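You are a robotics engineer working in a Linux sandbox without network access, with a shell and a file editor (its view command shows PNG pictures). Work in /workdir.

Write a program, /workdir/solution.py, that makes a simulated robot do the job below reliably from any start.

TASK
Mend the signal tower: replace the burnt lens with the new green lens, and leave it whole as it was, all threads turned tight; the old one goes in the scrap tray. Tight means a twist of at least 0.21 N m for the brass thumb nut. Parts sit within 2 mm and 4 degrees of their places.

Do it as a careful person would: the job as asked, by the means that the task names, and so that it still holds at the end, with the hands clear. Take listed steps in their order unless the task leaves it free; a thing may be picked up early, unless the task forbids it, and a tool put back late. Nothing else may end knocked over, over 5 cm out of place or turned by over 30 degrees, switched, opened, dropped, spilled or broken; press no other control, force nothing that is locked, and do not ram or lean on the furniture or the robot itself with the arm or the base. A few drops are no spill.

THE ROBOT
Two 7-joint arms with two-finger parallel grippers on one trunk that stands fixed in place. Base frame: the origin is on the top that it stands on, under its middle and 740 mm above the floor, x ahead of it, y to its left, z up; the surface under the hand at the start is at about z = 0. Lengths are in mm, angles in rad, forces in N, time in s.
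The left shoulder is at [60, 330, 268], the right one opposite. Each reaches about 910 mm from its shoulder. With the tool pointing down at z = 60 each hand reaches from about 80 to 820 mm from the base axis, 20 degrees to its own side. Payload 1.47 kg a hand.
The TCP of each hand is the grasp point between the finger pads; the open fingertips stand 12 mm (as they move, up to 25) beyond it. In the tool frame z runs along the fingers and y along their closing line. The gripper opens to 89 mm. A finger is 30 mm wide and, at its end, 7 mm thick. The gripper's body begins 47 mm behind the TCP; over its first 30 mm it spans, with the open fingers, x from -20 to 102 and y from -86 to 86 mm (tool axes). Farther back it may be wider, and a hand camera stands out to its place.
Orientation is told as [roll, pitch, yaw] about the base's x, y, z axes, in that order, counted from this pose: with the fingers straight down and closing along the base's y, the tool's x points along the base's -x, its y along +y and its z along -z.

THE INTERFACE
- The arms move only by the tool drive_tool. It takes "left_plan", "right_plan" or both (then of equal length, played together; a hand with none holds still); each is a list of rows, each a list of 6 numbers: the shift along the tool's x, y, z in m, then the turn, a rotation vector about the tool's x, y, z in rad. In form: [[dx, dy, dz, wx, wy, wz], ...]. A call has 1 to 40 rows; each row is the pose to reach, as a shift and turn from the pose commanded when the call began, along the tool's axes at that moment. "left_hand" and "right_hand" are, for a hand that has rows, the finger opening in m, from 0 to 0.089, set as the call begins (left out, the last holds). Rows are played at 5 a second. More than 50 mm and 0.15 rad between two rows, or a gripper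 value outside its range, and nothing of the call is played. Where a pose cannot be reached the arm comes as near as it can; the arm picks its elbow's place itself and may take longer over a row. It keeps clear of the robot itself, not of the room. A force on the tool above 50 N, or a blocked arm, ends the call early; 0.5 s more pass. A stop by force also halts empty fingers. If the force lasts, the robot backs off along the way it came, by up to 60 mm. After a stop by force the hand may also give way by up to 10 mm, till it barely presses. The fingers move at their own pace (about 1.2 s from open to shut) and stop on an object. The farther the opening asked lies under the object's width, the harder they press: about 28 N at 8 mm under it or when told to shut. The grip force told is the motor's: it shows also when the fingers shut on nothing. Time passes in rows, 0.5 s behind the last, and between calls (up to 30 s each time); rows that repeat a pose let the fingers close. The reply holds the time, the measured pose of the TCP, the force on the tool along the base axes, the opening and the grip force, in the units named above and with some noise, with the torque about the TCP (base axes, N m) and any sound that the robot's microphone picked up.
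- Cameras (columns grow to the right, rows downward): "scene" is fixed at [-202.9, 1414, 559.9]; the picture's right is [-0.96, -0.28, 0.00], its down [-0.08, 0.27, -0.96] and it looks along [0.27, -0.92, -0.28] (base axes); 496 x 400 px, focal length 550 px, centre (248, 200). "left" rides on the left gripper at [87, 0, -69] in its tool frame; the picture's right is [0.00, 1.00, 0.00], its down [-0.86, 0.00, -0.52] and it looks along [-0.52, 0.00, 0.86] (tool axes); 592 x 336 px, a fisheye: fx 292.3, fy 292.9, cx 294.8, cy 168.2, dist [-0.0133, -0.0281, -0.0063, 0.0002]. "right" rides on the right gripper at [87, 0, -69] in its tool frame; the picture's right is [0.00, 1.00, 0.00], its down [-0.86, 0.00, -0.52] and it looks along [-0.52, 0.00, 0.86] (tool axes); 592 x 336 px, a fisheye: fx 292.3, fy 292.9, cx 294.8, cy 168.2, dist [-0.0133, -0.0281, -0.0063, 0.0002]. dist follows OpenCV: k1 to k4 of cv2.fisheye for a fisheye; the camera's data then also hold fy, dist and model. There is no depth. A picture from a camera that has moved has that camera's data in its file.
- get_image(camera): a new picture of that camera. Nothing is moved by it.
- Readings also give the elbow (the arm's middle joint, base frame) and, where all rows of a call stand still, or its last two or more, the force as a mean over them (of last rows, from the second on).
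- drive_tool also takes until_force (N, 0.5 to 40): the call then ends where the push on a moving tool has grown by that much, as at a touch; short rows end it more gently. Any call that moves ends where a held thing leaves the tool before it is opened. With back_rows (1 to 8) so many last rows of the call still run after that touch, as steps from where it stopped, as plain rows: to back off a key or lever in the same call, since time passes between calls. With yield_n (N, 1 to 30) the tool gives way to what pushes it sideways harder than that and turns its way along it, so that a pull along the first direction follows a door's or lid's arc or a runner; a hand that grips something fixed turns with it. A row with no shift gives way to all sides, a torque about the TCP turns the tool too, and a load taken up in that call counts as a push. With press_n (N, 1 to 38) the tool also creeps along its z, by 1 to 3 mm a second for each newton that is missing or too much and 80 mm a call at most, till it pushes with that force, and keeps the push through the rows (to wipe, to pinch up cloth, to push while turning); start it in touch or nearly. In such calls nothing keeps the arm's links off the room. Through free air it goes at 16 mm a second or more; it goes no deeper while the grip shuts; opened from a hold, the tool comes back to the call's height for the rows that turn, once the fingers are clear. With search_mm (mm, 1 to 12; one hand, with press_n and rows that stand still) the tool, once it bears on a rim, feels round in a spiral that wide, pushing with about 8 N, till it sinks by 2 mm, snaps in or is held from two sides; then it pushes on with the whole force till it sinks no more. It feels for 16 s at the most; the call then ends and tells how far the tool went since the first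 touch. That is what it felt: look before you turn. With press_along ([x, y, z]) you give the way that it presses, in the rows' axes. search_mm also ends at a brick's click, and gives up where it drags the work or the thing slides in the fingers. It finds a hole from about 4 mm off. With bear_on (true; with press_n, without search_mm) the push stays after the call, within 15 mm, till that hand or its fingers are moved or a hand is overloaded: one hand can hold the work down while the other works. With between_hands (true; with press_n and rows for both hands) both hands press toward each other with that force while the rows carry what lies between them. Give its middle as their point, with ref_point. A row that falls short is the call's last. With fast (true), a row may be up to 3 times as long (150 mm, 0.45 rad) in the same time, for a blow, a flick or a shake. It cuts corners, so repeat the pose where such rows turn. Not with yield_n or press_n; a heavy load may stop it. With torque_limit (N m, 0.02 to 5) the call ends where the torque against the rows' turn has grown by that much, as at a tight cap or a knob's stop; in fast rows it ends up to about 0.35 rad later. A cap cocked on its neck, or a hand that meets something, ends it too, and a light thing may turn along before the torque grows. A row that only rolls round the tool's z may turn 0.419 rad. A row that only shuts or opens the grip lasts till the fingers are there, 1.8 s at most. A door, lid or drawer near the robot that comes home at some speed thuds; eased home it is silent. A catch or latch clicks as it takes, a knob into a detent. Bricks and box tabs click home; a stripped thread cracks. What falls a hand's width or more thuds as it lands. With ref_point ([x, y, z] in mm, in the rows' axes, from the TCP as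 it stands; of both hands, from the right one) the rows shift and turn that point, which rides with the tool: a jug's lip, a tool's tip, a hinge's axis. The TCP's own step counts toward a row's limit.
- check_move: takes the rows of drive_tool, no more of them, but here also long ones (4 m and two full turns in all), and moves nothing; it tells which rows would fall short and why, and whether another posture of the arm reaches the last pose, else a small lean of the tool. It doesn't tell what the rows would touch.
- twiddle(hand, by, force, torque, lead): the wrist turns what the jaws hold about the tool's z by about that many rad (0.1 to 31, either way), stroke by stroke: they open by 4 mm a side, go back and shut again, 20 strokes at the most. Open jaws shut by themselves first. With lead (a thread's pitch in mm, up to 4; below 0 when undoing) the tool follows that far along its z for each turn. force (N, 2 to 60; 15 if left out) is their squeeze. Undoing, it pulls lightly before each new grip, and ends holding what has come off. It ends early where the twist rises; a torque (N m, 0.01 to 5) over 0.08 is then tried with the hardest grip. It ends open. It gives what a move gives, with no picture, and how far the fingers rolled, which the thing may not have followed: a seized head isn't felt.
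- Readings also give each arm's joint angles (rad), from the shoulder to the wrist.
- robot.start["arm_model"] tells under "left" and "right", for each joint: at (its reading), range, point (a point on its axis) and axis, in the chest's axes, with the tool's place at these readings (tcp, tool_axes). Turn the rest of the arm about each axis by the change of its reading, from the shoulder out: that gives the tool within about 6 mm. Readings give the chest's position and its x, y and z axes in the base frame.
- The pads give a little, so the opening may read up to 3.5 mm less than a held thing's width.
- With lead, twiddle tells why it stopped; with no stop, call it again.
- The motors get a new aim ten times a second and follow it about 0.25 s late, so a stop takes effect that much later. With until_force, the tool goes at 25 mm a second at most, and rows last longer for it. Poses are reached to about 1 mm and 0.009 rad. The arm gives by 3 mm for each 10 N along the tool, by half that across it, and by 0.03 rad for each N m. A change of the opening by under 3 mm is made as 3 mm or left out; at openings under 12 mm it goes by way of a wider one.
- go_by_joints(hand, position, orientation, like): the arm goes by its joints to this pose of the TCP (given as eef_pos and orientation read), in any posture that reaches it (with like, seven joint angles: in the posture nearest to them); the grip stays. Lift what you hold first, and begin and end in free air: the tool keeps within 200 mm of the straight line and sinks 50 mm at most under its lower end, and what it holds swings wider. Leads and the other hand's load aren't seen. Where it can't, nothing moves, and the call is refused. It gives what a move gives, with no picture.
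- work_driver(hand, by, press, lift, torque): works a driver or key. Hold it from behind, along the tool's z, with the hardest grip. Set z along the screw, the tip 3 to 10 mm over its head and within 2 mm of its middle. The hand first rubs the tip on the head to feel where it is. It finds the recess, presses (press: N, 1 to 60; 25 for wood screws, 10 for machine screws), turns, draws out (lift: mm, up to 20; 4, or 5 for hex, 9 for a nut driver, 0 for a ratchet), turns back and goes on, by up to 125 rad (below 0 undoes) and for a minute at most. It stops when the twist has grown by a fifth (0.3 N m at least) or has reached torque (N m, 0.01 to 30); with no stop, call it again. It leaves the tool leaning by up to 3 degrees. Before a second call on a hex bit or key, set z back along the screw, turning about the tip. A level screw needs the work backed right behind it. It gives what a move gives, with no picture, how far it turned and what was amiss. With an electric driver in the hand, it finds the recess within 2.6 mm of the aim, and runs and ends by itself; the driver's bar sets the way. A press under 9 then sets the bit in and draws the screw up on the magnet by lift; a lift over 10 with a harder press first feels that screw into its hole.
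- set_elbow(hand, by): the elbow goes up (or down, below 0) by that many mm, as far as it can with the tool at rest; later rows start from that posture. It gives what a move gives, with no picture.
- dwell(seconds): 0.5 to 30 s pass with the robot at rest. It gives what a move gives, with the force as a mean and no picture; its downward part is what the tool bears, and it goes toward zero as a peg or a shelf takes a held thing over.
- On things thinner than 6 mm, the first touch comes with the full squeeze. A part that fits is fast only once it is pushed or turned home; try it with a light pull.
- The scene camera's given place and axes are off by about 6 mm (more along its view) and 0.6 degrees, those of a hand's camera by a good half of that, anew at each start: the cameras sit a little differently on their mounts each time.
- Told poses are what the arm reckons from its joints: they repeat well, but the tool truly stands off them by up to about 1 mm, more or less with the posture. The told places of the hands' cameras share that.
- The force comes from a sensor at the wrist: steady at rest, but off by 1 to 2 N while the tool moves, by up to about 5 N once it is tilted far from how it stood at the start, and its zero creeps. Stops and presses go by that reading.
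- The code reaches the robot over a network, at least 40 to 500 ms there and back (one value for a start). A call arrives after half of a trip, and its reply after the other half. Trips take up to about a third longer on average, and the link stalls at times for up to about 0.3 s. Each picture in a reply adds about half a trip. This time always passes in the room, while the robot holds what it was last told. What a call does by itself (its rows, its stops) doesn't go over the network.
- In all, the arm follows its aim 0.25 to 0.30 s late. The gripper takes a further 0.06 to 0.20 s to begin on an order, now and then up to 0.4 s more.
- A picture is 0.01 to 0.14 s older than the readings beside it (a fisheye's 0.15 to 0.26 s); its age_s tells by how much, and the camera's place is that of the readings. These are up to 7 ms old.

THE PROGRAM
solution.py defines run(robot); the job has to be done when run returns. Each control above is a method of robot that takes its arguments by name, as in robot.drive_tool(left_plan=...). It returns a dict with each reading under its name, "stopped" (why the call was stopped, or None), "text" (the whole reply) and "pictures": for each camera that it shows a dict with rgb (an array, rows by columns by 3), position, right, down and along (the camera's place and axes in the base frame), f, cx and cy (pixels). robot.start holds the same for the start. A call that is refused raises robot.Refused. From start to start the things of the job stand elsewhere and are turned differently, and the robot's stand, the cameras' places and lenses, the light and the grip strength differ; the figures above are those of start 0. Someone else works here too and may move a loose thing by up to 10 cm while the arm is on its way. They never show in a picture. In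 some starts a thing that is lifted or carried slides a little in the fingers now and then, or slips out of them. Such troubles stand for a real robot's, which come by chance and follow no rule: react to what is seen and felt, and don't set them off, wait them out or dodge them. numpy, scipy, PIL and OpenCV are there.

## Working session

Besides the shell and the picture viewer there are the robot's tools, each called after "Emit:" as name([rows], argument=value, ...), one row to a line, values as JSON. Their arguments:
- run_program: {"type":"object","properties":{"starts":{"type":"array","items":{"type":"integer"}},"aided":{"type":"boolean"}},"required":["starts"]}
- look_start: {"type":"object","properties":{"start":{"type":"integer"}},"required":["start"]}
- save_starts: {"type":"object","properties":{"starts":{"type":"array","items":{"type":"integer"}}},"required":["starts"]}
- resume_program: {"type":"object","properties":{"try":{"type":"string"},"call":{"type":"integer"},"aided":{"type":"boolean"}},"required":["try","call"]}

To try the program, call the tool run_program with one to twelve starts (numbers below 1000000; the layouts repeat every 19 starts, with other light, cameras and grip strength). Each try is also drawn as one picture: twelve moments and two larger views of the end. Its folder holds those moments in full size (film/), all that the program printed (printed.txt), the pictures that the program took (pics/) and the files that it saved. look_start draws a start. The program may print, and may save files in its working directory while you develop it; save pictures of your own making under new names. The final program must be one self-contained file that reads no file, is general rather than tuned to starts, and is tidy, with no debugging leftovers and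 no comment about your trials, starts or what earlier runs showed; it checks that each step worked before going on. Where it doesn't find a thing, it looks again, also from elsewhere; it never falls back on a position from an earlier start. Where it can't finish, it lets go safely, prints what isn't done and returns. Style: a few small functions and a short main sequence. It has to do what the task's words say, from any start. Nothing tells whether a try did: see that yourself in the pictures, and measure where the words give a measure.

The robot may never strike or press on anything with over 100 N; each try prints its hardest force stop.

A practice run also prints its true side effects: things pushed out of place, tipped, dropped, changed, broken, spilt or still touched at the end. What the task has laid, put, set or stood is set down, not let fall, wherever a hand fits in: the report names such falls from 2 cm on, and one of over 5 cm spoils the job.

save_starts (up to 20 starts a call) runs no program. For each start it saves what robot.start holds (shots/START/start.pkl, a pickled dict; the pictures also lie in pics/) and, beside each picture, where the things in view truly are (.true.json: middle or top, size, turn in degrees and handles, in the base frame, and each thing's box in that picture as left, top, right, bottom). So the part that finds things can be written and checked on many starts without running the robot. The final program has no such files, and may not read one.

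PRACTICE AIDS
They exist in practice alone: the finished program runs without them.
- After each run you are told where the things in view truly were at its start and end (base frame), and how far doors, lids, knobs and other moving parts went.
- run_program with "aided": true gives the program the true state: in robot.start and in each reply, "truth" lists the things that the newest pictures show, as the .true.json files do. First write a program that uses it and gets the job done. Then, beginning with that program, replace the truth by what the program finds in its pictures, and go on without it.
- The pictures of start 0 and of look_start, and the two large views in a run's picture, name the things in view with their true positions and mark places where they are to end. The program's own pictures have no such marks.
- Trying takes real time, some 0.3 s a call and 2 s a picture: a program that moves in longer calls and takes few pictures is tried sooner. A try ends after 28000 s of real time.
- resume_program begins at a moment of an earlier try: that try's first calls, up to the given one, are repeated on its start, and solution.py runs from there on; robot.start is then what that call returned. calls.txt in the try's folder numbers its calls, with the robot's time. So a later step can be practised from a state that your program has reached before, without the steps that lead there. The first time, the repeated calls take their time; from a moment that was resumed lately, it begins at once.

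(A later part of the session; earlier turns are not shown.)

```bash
            _, tilt, yaw = reply['right_orientation']
            self.pose, self.aim = unwound([*self.tcp, yaw, tilt]), (self.tcp, self.axes)
        else:
            mean = Rotation.from_matrix([self.axes, tool_axes(*aim[3:])]).mean().as_matrix()
            self.pose, self.aim = np.array(aim, float), ((self.tcp + aim[:3]) / 2, mean)
        if self.load is not None and ('left the tool' in (reply['stopped'] or '') or self.gap < self.width - 5):
            self.load = None
            raise Mishap('it slipped out of the fingers')

    def rows(self, poses):
        position, axes = self.aim
        return [[*((pose[:3] - position) @ axes / 1000),
                 *Rotation.from_matrix(axes.T @ tool_axes(*pose[3:])).as_rotvec()] for pose in poses]

    def can_follow(self, *poses):
        path = np.vstack([between(a, b, 30) for a, b in zip([self.pose, *poses], poses)])
        some = path[np.linspace(0, len(path) - 1, min(len(path), 40)).round().astype(int)]
        try:
            return 'every row' in self.robot.check_move(right_plan=self.rows(some))['text']
        except self.robot.Refused:
            return False

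    def move(self, *poses, step=30, touch=None):
        """Goes through the poses. With `touch` (N), it stops at a touch and tells whether it did."""
        path = np.vstack([between(a, b, step) for a, b in zip([self.pose, *poses], poses)])
        guard = {'until_force': touch} if touch else {}
        for stretch in np.array_split(path, np.ceil(len(path) / (40 if touch else 24))):
            reply = self.robot.drive_tool(right_plan=self.rows(stretch), **guard)
            short = np.linalg.norm(reply['right_eef_pos'] - stretch[-1, :3]) > 6
            self.note(reply, None if reply['stopped'] or short else stretch[-1])
            if touch and reply['stopped']:
                return True
            if reply['stopped'] or short:
                raise Mishap(reply['stopped'] or 'the arm fell short')
        return False

    def at_height(self, z):
        return np.r_[self.pose[:2], z, self.pose[3:]]

    def jump(self, pose):
        """Goes by the joints into the usual posture for this pose."""
        bearing = wrist_bearing(np.array(pose))[0]
        like = [bearing, 0, 0, 1.7, 0, 1.4, (bearing - pose[3]) % (2 * np.pi) - np.pi]
        self.note(self.robot.go_by_joints(hand='right', position=pose[:3],
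                                          orientation=[0, pose[4], pose[3]], like=like))

    def set_fingers(self, opening):
        self.load = None
        self.note(self.robot.drive_tool(right_plan=[[0] * 6], right_hand=opening / 1000), self.pose)

    def grip(self, part, width):
        self.set_fingers(max(width - 12, 0))
        if abs(self.gap - width) > 4.5:
            raise Mishap('the fingers did not close on it')
        self.load, self.width = (part.centre - self.tcp) @ self.axes, self.gap

    def release(self):
        self.set_fingers(self.width + 18)

    def feel_for_hole(self):
        self.note(self.robot.drive_tool(right_plan=[[0] * 6] * 3, press_n=8, search_mm=5,
                                        press_along=list(-UP @ self.axes)))

    def look(self):
        self.note(self.robot.dwell(seconds=0.5), self.pose)
        fingers = [self.tcp + np.array([(x, side * (self.gap / 2 + y), z) for x in (-17, 17) for y, z in
                                        ((-1, 27), (10, 27), (-1, -30), (40, -30))]) @ self.axes.T
                   for side in (1, -1)]
        view = View(self.robot.get_image(camera='right')['pictures']['right'], self.camera_shift, fingers)
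        if self.table_tone is None:
            ahead = (distance_to(np.array([300, -150])) < 200) & (view.from_above(view.clear, 0) == 1)
            self.table_tone = np.median(view.from_above(view.tone, 0)[ahead], axis=0)
        view.classify(self.table_tone)
        return view

    def spheres(self, pose, opening):
        """Centres and radii of spheres that cover the hand and its load at this pose."""
        side = [(8, 4, 15, 8), (-8, 4, 15, 8), (0, 9, -8, 16), (0, 23, -45, 24)]
        spheres = [(x, s * (opening / 2 + y), z, r) for x, y, z, r in side for s in (1, -1)]
        spheres += [(0, 0, -100, 50), (-45, 0, -105, 25), (88, 0, -82, 22), (0, 0, -170, 45), (0, 0, -240, 60)]
        spheres = np.array(spheres + ([] if self.load is None else [(*self.load, 30)]))
        return pose[:3] + spheres[:, :3] @ tool_axes(*pose[3:]).T, spheres[:, 3:]


def park_left_arm(robot):
    """Takes the left arm out of the right one's way."""
    side = np.sign(robot.start['left_joint angles'][6])
    robot.go_by_joints(hand='left', position=[380, 520, 450], orientation=[0, 0, -1.0 if side > 0 else 1.4],
                       like=[1.0, -0.3, -1.4, 1.6, 0, 1.6, 1.9 * side])


# ---------------------------------------------------------------- the bench

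class Bench:
    """What is known of the table, and safe ways for the hand over it."""

    def __init__(self, hand):
        self.hand, self.parts = hand, tower_parts()
        self.tower = self.tray = None
        self.bare = self.tall = np.zeros(GRID.shape[:2], bool)
        self.tray_rim = np.zeros((0, 2))
        self.heights = {}  # how high each seat's part looked before it was taken off

    def on_rod(self, part):
        return part.centre[2] > 45 and np.linalg.norm(part.centre[:2] - self.tower) < 4

    def in_tray(self, xy):
        return len(self.tray_rim) > 0 and cv2.pointPolygonTest(np.float32(self.tray_rim), tuple(xy[:2]), False) > 0

    def obstacles(self, but=None, tower=True):
        things = [(*xy, 10, 270) for xy in GRID[::3, ::3][self.tall[::3, ::3]]] + MAST_FOOT
        things += [(*xy, 2, 36) for xy in self.tray_rim]
        things += [(*p.centre[:2], p.radius + 2, p.centre[2] + p.rest_height(p.axis)) for p in self.parts
                   if p is not but and p.centre is not None and not self.on_rod(p)]
        return np.array(things + ([(*self.tower, 30, 181)] if tower and self.tower is not None else []))

    def offsets(self, pose, opening, things):
        """How far each of the hand's spheres is beside and above each thing, and their radii."""
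        centres, radii = self.hand.spheres(pose, opening)
        beside = np.linalg.norm(centres[:, None, :2] - things[:, :2], axis=2) - things[:, 2]
        return beside, centres[:, 2:] - things[:, 3], radii

    def clearance(self, pose, opening, things):
        beside, above, radii = self.offsets(pose, opening, things)
        return (np.hypot(beside.clip(0), above.clip(0)) - radii).min()

    def route(self, goal, but=None):
        """Straight up, then across to above the goal, as low as passes over everything."""
        line = np.vstack([self.hand.pose, between(self.hand.pose, goal, 25)])
        things, floor = self.obstacles(but), []
        for pose in line:
            beside, above, radii = self.offsets(pose, self.hand.gap, things)
            floor.append((pose[2] + 12 + radii - above)[beside < radii + 12].max(initial=100))
        floor = np.maximum(floor, np.linspace(max(line[0, 2], 100), max(goal[2], 100), len(line)))
        line[:, 2] = np.minimum(np.maximum.accumulate(floor), np.maximum.accumulate(floor[::-1])[::-1])
        return line

    def go_above(self, goals, but=None):
        """Goes to above the first of the goals that the arm can get down to; returns its index."""
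        for detour in (False, True):
            if detour:
                way = self.route(np.array(HUB), but)
                if self.hand.can_follow(*way):
                    self.hand.move(*way)
                else:
                    self.hand.move(self.hand.at_height(max(self.hand.pose[2], 330)))
                    self.hand.jump(HUB)
            for index, goal in enumerate(goals):
                way = self.route(np.array(goal), but)
                if self.hand.can_follow(*way, goal):
                    self.hand.move(*way)
                    return index
        raise Mishap('the arm cannot reach it')

    def rank(self, choices, opening, things):
        """Of (pose, cost, ...) choices, those with room for the hand, the best first."""
        ranked = []
        for pose, cost, *rest in choices:
            pose = unwound(pose)
            bearing, span = wrist_bearing(pose)
            room = self.clearance(pose, opening, np.vstack([things, PILLARS]))
            if room > 0 and span > 200 and 0.3 < bearing - pose[3] < 2 * np.pi - 0.3:
                cost += 2 * abs(pose[3] + 1) + 0.2 * max(0, 260 - span) - min(room, 25)
                ranked.append((cost, pose, *rest))
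        return [choice[1:] for choice in sorted(ranked, key=lambda choice: choice[0])[:12]]

    def look_from(self, *poses):
        self.go_above([unwound(pose) for pose in poses])
        return self.hand.look()

    def look_down_on(self, xy, z=230):
        """A view from straight above xy, or from as near to that as the arm gets."""
        near = HUB[:2] + 0.6 * (xy[:2] - HUB[:2])
        return self.look_from(*[[*at, z, yaw, LEAN] for at in (xy[:2], near) for yaw in (-1.0, -2.2, 0.0)])


# ---------------------------------------------------------------- finding things

def tower_top(bench):
    """The profile of the nut, the cover and the top lens, about the nut's middle."""
    nut = bench.parts[0]
    return [(r, z + part.seat - nut.seat, colour) for part in bench.parts[:3] for r, z, colour in part.profile]


def find_tower(bench, views):
    nut = bench.parts[0]
    places = blobs(colour_maps(views, 'brass', nut.seat).mean(0), 1, 4)
    fits = [fit(views, tower_top(bench), [(np.r_[xy, nut.seat], UP)]) for xy in places]
    quality, centre, _ = max(fits, key=lambda f: f[0], default=(0, None, None))
    if quality > 0.3:
        bench.tower = centre[:2]
    return quality > 0.3


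def find_tray(bench, views):
    red = colour_maps(views, 'red', 25).mean(0) > 0.3 / len(views)
    red = cv2.morphologyEx(red.astype(np.uint8), cv2.MORPH_CLOSE, np.ones((3, 3)))
    for outline in cv2.findContours(red, cv2.RETR_EXTERNAL, cv2.CHAIN_APPROX_NONE)[0]:
        box = cv2.minAreaRect(np.float32(GRID[outline[:, 0, 1], outline[:, 0, 0]]))
        if 95 < min(box[1]) and max(box[1]) < 165 and cv2.contourArea(outline) * CELL ** 2 > 0.7 * np.prod(box[1]):
            corners = cv2.boxPoints(box)
            bench.tray = np.array(box[0])
            bench.tray_rim = np.linspace(corners, np.roll(corners, -1, 0), 12, False, axis=1).reshape(-1, 2)
            return True
    return False


def survey(bench):
    """Finds the tower and the tray, the bare table, and the tall things on and behind it."""
    views = []
    for lookout in LOOKOUTS:
        views.append(bench.look_from(lookout))
        if len(views) >= 4 and find_tower(bench, views) and find_tray(bench, views):
            break
    else:
        raise Stuck('the tower or the tray was not found')
    seen = np.max([view.from_above(view.clear, 0) for view in views], axis=0) == 1
    bench.bare = colour_maps(views, 'table', 0).max(0) > 0.3
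    bench.tall = (bulky(seen & ~bench.bare, 70) & (GRID[..., 0] > 140) & (GRID[..., 1] > -400)
                  & (distance_to(bench.tower) > 75) & (distance_to(bench.tray) > 105))
    return views


def calibrate(bench):
    """Looks at the tower's top from all round: that gives its axis and the camera's true place."""
    nut, equations, sightings = bench.parts[0], [], []
    expected = np.r_[bench.tower, nut.seat]
    for yaw, tilt in ((-0.4, LEAN), (-1.9, LEAN), (-3.4, LEAN), (-3.4, 0), (-1.9, 0), (-0.4, 0)):
        view = bench.look_from([*bench.tower, 230, yaw, tilt], [*bench.tower, 230, yaw / 2 - 0.9, tilt])
        ray = (expected - view.eye) / np.linalg.norm(expected - view.eye)
        shifts = [view.axes[0], np.cross(ray, view.axes[0]), 3 * ray]
        quality, centre, _ = fit([view], tower_top(bench), [(expected, UP)], shifts, samples=12000)
        if quality > 0.35:
            equations.append(np.c_[np.eye(3)[:, :2], -view.axes.T])
            sightings.append(centre - nut.seat * UP)
    if len(sightings) < 4:
        raise Stuck('the top of the tower could not be made out')
    solution = np.linalg.lstsq(np.vstack(equations), np.concatenate(sightings), rcond=None)[0]
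    bench.tower, bench.hand.camera_shift = solution[:2], solution[2:]
    for part in bench.parts[:5]:
        part.centre = np.r_[bench.tower, part.seat]


def candidates(bench, part, view):
    """What looks like the part on the table in this view, as (quality, centre, axis), the best first."""
    allowed = ~bench.tall & (distance_to(bench.tower) > 35) & (distance_to(0 * UP) > 55)
    for other in bench.parts:
        if other is not part and other.centre is not None:
            allowed &= distance_to(other.centre) > 25
    plan = colour_maps([view], part.colour, part.half)[0]
    fits = [identify([view], part, xy) for xy in blobs(plan, allowed, 4)]
    return sorted((f for f in fits if f[0] > 0.3), key=lambda f: -f[0])


def study(bench, part, xy):
    """Looks at a place closely from two sides; tells whether the part is there."""
    views = []
    for yaws in ((-0.4, 0.3, -1.2), (-3.2, -2.6, -3.9)):
        try:
            views.append(bench.look_from(*[[*xy, 130, yaw, 0] for yaw in yaws]))
        except Mishap:
            continue
    if not views:
        return False
    quality, centre, axis = identify(views, part, xy)
    if quality < 0.4:
        return False
    if bench.in_tray(centre):
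        _, centre, axis = fit(views, part.profile, [(centre + 4 * UP, axis)], turns=[UP])
    part.centre, part.axis = centre, axis
    return True


def height_on_rod(bench, part, view):
    """How high the part looks on the rod, or None where it isn't on it."""
    quality, centre, _ = fit([view], part.profile, [(np.r_[bench.tower, part.seat], UP)], [UP])
    return centre[2] if quality > 0.25 else None


def locate(bench, part):
    """Looks for a part that isn't where it was believed: on the rod, nearby, then everywhere."""
    last = bench.hand.pose[:2]
    part.centre = None
    if np.linalg.norm(last - bench.tower) < 40:
        view = bench.look_from([*bench.tower, 230, -0.8, LEAN])
        height = height_on_rod(bench, part, view)
        if height is not None:
            part.centre, part.axis = np.r_[bench.tower, height], UP
            return
    tried = []
    for lookout in [None] + LOOKOUTS:
        try:
            view = bench.look_down_on(last, 260) if lookout is None else bench.look_from(lookout)
        except Mishap:
            continue
        for _, centre, _ in candidates(bench, part, view)[:2]:
            if all(np.linalg.norm(centre - other) > 15 for other in tried):
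                tried.append(centre)
                if study(bench, part, centre[:2]):
                    return
    raise Stuck(f'the {part.name} was not found')


def confirm(bench, part):
    """Looks at a part from just above it, and returns how far off it was believed."""
    quality, centre, axis = fit([bench.hand.look()], part.profile, [(part.centre, part.axis)], turns=[UP])
    if quality < 0.4:
        raise Mishap('it is not where it was')
    error = np.linalg.norm(centre - part.centre)
    part.centre, part.axis = centre, axis
    return error


# ---------------------------------------------------------------- handling parts

YAWS = np.arange(32) * np.pi / 16


def turning_grip(part, tilt):
    """The tool-frame place of a flat part's middle when the fingers' lowest corner is on its axis."""
    across = 23 * np.sin(tilt) - 15 * np.sign(tilt) * np.cos(tilt)
    above = 1 + part.half / 5 + 23 * np.cos(tilt) + 15 * abs(np.sin(tilt)) - part.half
    return -np.array([across, 0, above]) @ tool_axes(0, tilt)


def grasps(part):
    """Ways to take the part: (pose, cost, part's middle in the tool frame, width, tilt to set it down at)."""
    width, usual = 2 * part.radius, -part.grip @ tool_axes(0, part.tilt)
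    if part.axis[2] > 0.7:
        ways = [(yaw, part.tilt, 0, usual, width, part.tilt) for yaw in YAWS]
    elif part.axis[2] < -0.7:
        ways = [(yaw, BACKWARD, 0, turning_grip(part, BACKWARD), width, FORWARD) for yaw in YAWS]
        ways += [(yaw, part.tilt, 30, usual, width, part.tilt) for yaw in YAWS]
    else:
        heading, deep = np.arctan2(part.axis[1], part.axis[0]), np.array([0, 0, 15.0])
        ways = [(heading + np.pi, BACKWARD, 0, turning_grip(part, FORWARD), width, FORWARD),
                (heading, FORWARD, 0, turning_grip(part, BACKWARD), width, BACKWARD)]
        ways += [(heading + k * np.pi / 2, 0, 30, deep, 2 * part.half - 2 if k % 2 else width, 0) for k in range(4)]
    return [([*(part.centre - tool_axes(yaw, tilt) @ load), yaw, tilt], cost, load, width, end)
            for yaw, tilt, cost, load, width, end in ways]


def pick(bench, part):
    """Takes the part off the rod or the table; returns the tilt at which it is to be set down."""
    hand, on_rod = bench.hand, bench.on_rod(part)
    for _ in range(3):
        ways = bench.rank(grasps(part), 2 * part.radius + 16, bench.obstacles(part, not on_rod))
        pose, load, width, end_tilt = ways[bench.go_above([way[0] for way in ways], part)]
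        hand.set_fingers(width + 16)
        if on_rod:
            break
        hand.move(pose + [0, 0, 60, 0, 0])
        if confirm(bench, part) < 8:
            pose[:3] = part.centre - tool_axes(*pose[3:]) @ load
            break
    else:
        raise Mishap('it keeps moving')
    hand.move(np.r_[pose[:2], hand.pose[2], pose[3:]])
    if hand.move(pose, step=5, touch=6) and hand.pose[2] > pose[2] + 3:
        raise Mishap('the fingers met something')
    if on_rod and part.seat not in bench.heights:
        bench.heights[part.seat] = height_on_rod(bench, part, hand.look())
    hand.grip(part, width)
    part.axis = part.axis @ tool_axes(*pose[3:])
    part.centre = None
    if on_rod:
        hand.move(hand.at_height(245), step=15)
    return end_tilt


def carry(bench, part, centres, tilt, onto_rod=False):
    """Brings the held part above one of the places; returns the pose that sets it there."""
    hand = bench.hand
    choices = [([*(centre - tool_axes(yaw, tilt) @ hand.load), yaw, tilt], 3 * rank)
               for rank, centre in enumerate(centres) for yaw in YAWS]
    poses = [way[0] for way in bench.rank(choices, hand.width + 18, bench.obstacles(part, not onto_rod))]
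    return poses[bench.go_above(poses)]


def let_go(hand, part):
    part.centre, part.axis = hand.tcp + hand.axes @ hand.load, hand.axes @ part.axis
    hand.release()


def set_down(bench, part, places, tilt, floor=0):
    hand = bench.hand
    height = floor + part.rest_height(tool_axes(0, tilt) @ part.axis)
    pose = carry(bench, part, [np.r_[xy, height] for xy in places], tilt)
    hand.move(pose + [0, 0, 55, 0, 0])
    hand.move(pose - [0, 0, 8, 0, 0], step=3, touch=4)
    if hand.pose[2] > pose[2] + 28:
        raise Mishap('something lies in its place')
    let_go(hand, part)
    part.centre[2] = height
    part.axis = UP * np.sign(part.axis[2]) if abs(part.axis[2]) > 0.7 else level(np.arctan2(*part.axis[1::-1]))
    hand.move(pose + [0, 0, 60, 0, 0])
    confirm(bench, part)


def free_places(bench, part):
    """Bare places with room for the hand, those near the tower first."""
    things = np.vstack([bench.obstacles(part), PILLARS])
    places = GRID[::3, ::3][(bulky(bench.bare, 80) & (abs(GRID[..., 0] - 290) < 130))[::3, ::3]]
    room = np.linalg.norm(places[:, None] - things[:, :2], axis=2) - things[:, 2]
    wanted = np.where(things[:, 3] > 60, 110, 60) + (40 if abs(part.axis[1]) + abs(part.axis @ -part.grip) < 0 else 0)
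    places = [xy for xy in places[(room > wanted).all(1)] if not bench.in_tray(xy)]
    return sorted(places, key=lambda xy: np.linalg.norm(xy - bench.tower))[:12:3]


def set_aside(bench, part, tilt):
    set_down(bench, part, free_places(bench, part), tilt)


def scrap(bench, part, tilt):
    set_down(bench, part, [bench.tray], tilt, floor=4)
    find_tray(bench, [bench.look_down_on(bench.tray)])
    if not bench.in_tray(part.centre):
        raise Mishap('the tray has been moved')


def mount(bench, part, tilt):
    """Threads the held part onto the rod and lowers it till it rests."""
    hand, is_nut = bench.hand, part is bench.parts[0]
    pose = carry(bench, part, [np.r_[bench.tower, part.seat + 5.5 * is_nut]], tilt, onto_rod=True)
    for _ in range(3):
        hand.move(hand.at_height(pose[2] - 3), step=3, touch=4)
        rest = hand.pose[2]
        if rest < pose[2] + 2:
            break
        hand.feel_for_hole()
        if hand.pose[2] > rest - 1.5:
            break
    if hand.pose[2] > pose[2] + 20:
        raise Mishap('it did not go onto the rod')
    let_go(hand, part)
    part.centre, part.axis = np.r_[bench.tower, part.seat + 5.5 * is_nut], UP
    hand.move(np.r_[pose[:2], hand.pose[2], pose[3:]], pose, step=5)
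    height = height_on_rod(bench, part, hand.look())
    if height is None or height > (bench.heights.get(part.seat) or part.seat + 3) + 5.5 * is_nut + 3:
        raise Mishap('it does not sit on its seat')


def move_part(bench, part, deliver):
    """Takes a part from wherever and however it lies, stands it up and delivers it."""
    hand, lost = bench.hand, part.centre is None
    for _ in range(TRIES):
        try:
            if hand.load is not None:
                set_aside(bench, part, hand.pose[4])
            elif lost:
                hand.set_fingers(max(hand.gap, 66))
                locate(bench, part)
            lost = False
            tilt = pick(bench, part)
            if (tool_axes(0, tilt) @ part.axis)[2] < 0.9 or tilt != part.tilt:
                set_aside(bench, part, tilt)
            else:
                return deliver(bench, part, tilt)
        except Mishap as mishap:
            print(f'{part.name}: {mishap}')
            lost = True
    raise Stuck(f'the {part.name} could not be moved')


# ---------------------------------------------------------------- the nut

def stroke(bench, height, way, **limit):
    """Turns the nut by one stroke of the wrist: way is 1 to tighten, -1 to undo."""
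    hand = bench.hand
    start, end = STROKE[::-way]
    hand.move(np.r_[bench.tower, height, start, 0])
    hand.note(hand.robot.twiddle(hand='right', by=way * abs(end - start), force=30, lead=way, **limit))
    return abs(hand.pose[3] - start)


def unscrew_nut(bench):
    hand, nut = bench.hand, bench.parts[0]
    height, turned = nut.seat + nut.grip[2], 0
    bench.go_above([[*bench.tower, height, STROKE[0], 0]])
    hand.set_fingers(44)
    if hand.move(hand.at_height(height), step=5, touch=6):
        raise Stuck('the fingers did not get round the nut')
    bench.heights[nut.seat] = height_on_rod(bench, nut, hand.look())
    for count in range(1, 31):
        risen = min(turned / (2 * np.pi), 5.5)
        turned += stroke(bench, height + risen, -1)
        if count >= 10 and count % 2 == 0:
            hand.move(np.r_[bench.tower, height + risen, hand.pose[3], 0])
            hand.set_fingers(16)
            free = not hand.move(hand.at_height(height + risen + 7), step=1, touch=8)
            hand.move(hand.at_height(height + risen), step=2, touch=4)
            hand.set_fingers(44)
            if free:
                nut.centre[2] += 5.5
                return
    raise Stuck('the nut did not come off')


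def tighten_nut(bench):
    hand, nut = bench.hand, bench.parts[0]
    height, turned, tight = nut.seat + nut.grip[2], 0, 0
    for _ in range(30):
        turned += stroke(bench, height + max(5.5 - turned / (2 * np.pi), 0), 1, torque=TORQUE)
        text = hand.reply['text']
        tight = tight + 1 if 'torque asked' in text or 'too hard' in text else 0
        if tight == 2:
            break
    else:
        raise Stuck('the nut did not get tight')
    hand.move(np.r_[bench.tower, height, hand.pose[3], 0])
    seen = height_on_rod(bench, nut, hand.look())
    if seen is None or seen > (bench.heights[nut.seat] or nut.seat + 2) + 2.5:
        raise Stuck('the nut is tight but stands too high')


def withdraw(bench):
    """Sets down what is still held, and takes the hand away."""
    hand = bench.hand
    try:
        if hand.load is not None:
            hand.move(hand.at_height(15), step=4, touch=4)
        hand.set_fingers(max(hand.gap, 66))
        hand.move(hand.at_height(max(hand.pose[2], 330)))
    except Mishap as mishap:
        print(f'The hand may not be clear: {mishap}')


def run(robot):
    bench = Bench(Hand(robot))
    nut, cover, red, orange, burnt, green = bench.parts
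    try:
        park_left_arm(robot)
        bench.hand.jump(LOOKOUTS[0])
        views = survey(bench)
        found = [f for view in views for f in candidates(bench, green, view)]
        if found:
            _, green.centre, green.axis = max(found, key=lambda f: f[0])
        calibrate(bench)
        unscrew_nut(bench)
        for part in (nut, cover, red, orange):
            move_part(bench, part, set_aside)
        move_part(bench, burnt, scrap)
        for part in (green, orange, red, cover, nut):
            move_part(bench, part, mount)
        tighten_nut(bench)
        print('The tower is mended.')
    except (Stuck, Mishap, robot.Refused) as trouble:
        print(f'The tower is not mended: {trouble}')
    withdraw(bench)
E
cat > dev/trace.py <<'E'


# ---- practice tracing
import pickle as _pk, sys as _sys, traceback as _tb, time as _time
np.set_printoptions(suppress=True,precision=2,linewidth=220)
_LOG=None; _PICS=[]; _TRUTH={}; _B=[]
_NAME={'nut':'brass thumb nut','cover':'grey tower cover'}
def _log(*a): _LOG.write(' '.join(map(str,a))+'\n'); _LOG.flush()
class _Spy:
    def __init__(s,r): s._r=r; s.start=r.start; s.Refused=r.Refused; s.n=0; s.stops=''; s.last=r.start
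    def __getattr__(s,name):
        f=getattr(s._r,name)
        def call(**kw):
            s.n+=1
            try: o=f(**kw)
            except s.Refused as e: _log('#%d'%s.n,name,'REFUSED',e); raise
            for t in o.get('truth',[]):
                if 'centre' in t: _TRUTH[t['name']]=t
            if name=='get_image':
                _PICS.append((o['pictures']['right'],{t['name']:t for t in o.get('truth',[])},_B[0].hand.tcp,_B[0].hand.axes,_B[0].hand.gap)); _log('#%d'%s.n,'pic',len(_PICS)-1)
            elif name=='check_move':
                if 'every row' not in o['text']: _log('#%d'%s.n,'CHECK',len(kw['right_plan']),o['text'][:260].replace('\n',' '))
            elif name!='dwell':
                k={a:(len(b) if 'plan' in a else np.round(b,3) if not isinstance(b,str) else b) for a,b in kw.items() if a not in('hand','like','press_along')}
                _log('#%d'%s.n,name[:5],*['%s=%s'%(a.replace('right_',''),b) for a,b in k.items()],'|',np.array(o['right_eef_pos']),np.array(o['right_orientation']),'F',o['right_wrist_force'],'gap',o['right_finger_gap'],'q',np.round(o['right_joint angles'],1),'t',o['time_s'])
                for l in o['text'].split('\n'):
                    if l.startswith('stops so far'):
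                        if l!=s.stops: _log('     |',l)
                        s.stops=l
                    elif not l.startswith(('time_s','left_','right_','chest','head pan')) and 'joints allow' not in l: _log('     |',l[:300].replace('the force on the tool changed by as much as was asked','TOUCH'))
            return o
        return call
def _wrap(name,after=None):
    f=globals()[name]
    def g(*a,**k):
        part=next((x for x in a if isinstance(x,Part)),None)
        if after is None: _log('==',name,part.name if part else '')
        try: r=f(*a,**k)
        except (Mishap,Stuck) as e: _log('EVENT',name,part.name if part else '',e); raise
        if after: after(a[0],part,r)
        return r
    globals()[name]=g
def _err(p):
    t=_TRUTH.get(_NAME.get(p.name,p.name))
    return '' if t is None or p.centre is None else 'err %s tilt %s'%(p.centre-t['centre'],t['tilt'])
_fit=fit; _Q=[0]
def fit(*a,**k):
    r=_fit(*a,**k); _Q[0]=round(float(r[0]),2); return r
for _n in('pick','set_aside','scrap','mount','locate','unscrew_nut','tighten_nut','withdraw'): _wrap(_n)
_wrap('confirm',lambda b,p,r:_log('SEE confirm',p.name,p.centre,p.axis,'moved %.1f'%r,'q',_Q[0],_err(p)))
_wrap('study',lambda b,p,r:_log('SEE study',p.name,r,p.centre,p.axis,'q',_Q[0],_err(p)))
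_wrap('candidates',lambda b,p,r:_log('SEE cand',p.name,[(round(float(q),2),c.round(),a.round(1)) for q,c,a in r]))
_wrap('height_on_rod',lambda b,p,r:_log('SEE rod',p.name,r and round(r-p.seat,1),'was',b.heights.get(p.seat) and round(b.heights[p.seat]-p.seat,1),'q',_Q[0],_TRUTH.get(_NAME.get(p.name,p.name),{}).get('centre')))
_wrap('calibrate',lambda b,p,r:_log('SEE cal',b.tower,b.hand.camera_shift))
_wrap('find_tray',lambda b,p,r:_log('SEE tray',r,b.tray,_TRUTH.get('scrap tray',{}).get('centre')))
_run=run; _Bench=Bench
class Bench(_Bench):
    def __init__(s,h): _Bench.__init__(s,h); _B.append(s)
def run(robot):
    global _LOG
    _LOG=open('log.txt','w')
    try: globals().get('probe',_run)(_Spy(robot))
    except Exception: _log('EVENT crash',_tb.format_exc()); print(_tb.format_exc()[-600:])
    finally:
        _pk.dump(_PICS,open('pics.pkl','wb'))
        b=_B[0]; _pk.dump(dict(shift=b.hand.camera_shift,tone=b.hand.table_tone,tower=b.tower,tray=b.tray,rim=b.tray_rim,bare=b.bare,tall=b.tall,heights=b.heights,parts=[(p.centre,p.axis) for p in b.parts]),open('bench.pkl','wb'))
E
cat > /tmp/off.py <<'E'
import sys,time,pickle,glob; sys.path.insert(0,'dev')
from main import *
np.set_printoptions(suppress=True,precision=2,linewidth=220)
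class FH:
    camera_shift=np.zeros(3); table_tone=None; load=None
def mk(h,rec):
    pic,tr,p,R,gap=rec
    class Rb:
        def dwell(s,**k): pass
        def get_image(s,**k): return {'pictures':{'right':pic}}
    h.robot=Rb(); h.note=lambda *a:None; h.pose=None; h.tcp,h.axes,h.gap=p,R,gap
    return Hand.look(h)
if __name__=='__main__':
  for f in sorted(glob.glob('runs/0[12][60]_*/pics.pkl')):
    P=pickle.load(open(f,'rb')); h=FH(); b=Bench(h); t0=time.time(); V=[mk(h,P[i]) for i in range(3)]; K={}
    for i in range(3): K.update(P[i][1])
    a=find_tower(b,V); c=find_tray(b,V)
    seen = np.max([view.from_above(view.clear, 0) for view in V], axis=0) == 1
    b.bare = colour_maps(V, 'table', 0).max(0) > 0.3
    b.tall = (bulky(seen & ~b.bare, 70) & (GRID[..., 0] > 140) & (GRID[..., 1] > -400)& (distance_to(b.tower) > 75) & (distance_to(b.tray) > 105))
    t1=time.time(); g=b.parts[5]; F=sorted([x for v in V for x in candidates(b,g,v)],key=lambda f:-f[0])
    print(f[5:16],a,c,b.tower-K['red lens']['centre'][:2],b.tray-K['scrap tray']['centre'][:2],np.linalg.norm(b.tray_rim[[0,12]]-b.tray_rim[[12,24]],axis=1),[(round(float(q),2),round(np.linalg.norm(c-K['green lens']['centre'])),round(a[2])) for q,c,a in F],round(t1-t0,1),round(time.time()-t1,1))
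E
python3 /tmp/off.py
```

```text
016_start38 True True [-0.88  1.5 ] [-1.16  2.21] [117.76 141.85] [(0.72, 3, 1), (0.62, 3, 1), (0.57, 3, 1)] 0.5 1.3
016_start39 True True [0.88 0.25] [0.3 2.6] [118.09 140.71] [(0.72, 1, 1), (0.65, 1, 1)] 0.4 0.5
016_start40 True True [ 1.25 -2.38] [-1.03 -2.34] [133.16 112.61] [(0.6, 4, 1), (0.59, 7, 1)] 0.4 0.5
016_start42 True True [-4.75 -2.  ] [-6.  -1.5] [110. 135.] [(0.71, 5, 1), (0.7, 4, 1)] 0.4 0.6
016_start43 True True [-7.62  7.  ] [-5.9   3.83] [120.69 133.62] [(0.76, 10, 1)] 0.4 1.0Traceback (most recent call last):
  File "/tmp/off.py", line 22, in <module>
    print(f[5:16],a,c,b.tower-K['red lens']['centre'][:2],b.tray-K['scrap tray']['centre'][:2],np.linalg.norm(b.tray_rim[[0,12]]-b.tray_rim[[12,24]],axis=1),[(round(float(q),2),round(np.linalg.norm(c-K['green lens']['centre'])),round(a[2])) for q,c,a in F],round(t1-t0,1),round(time.time()-t1,1))
                                                                 ~~~~~~~~~~~~~~~^^^^^^^^^^
KeyError: 'centre'
```

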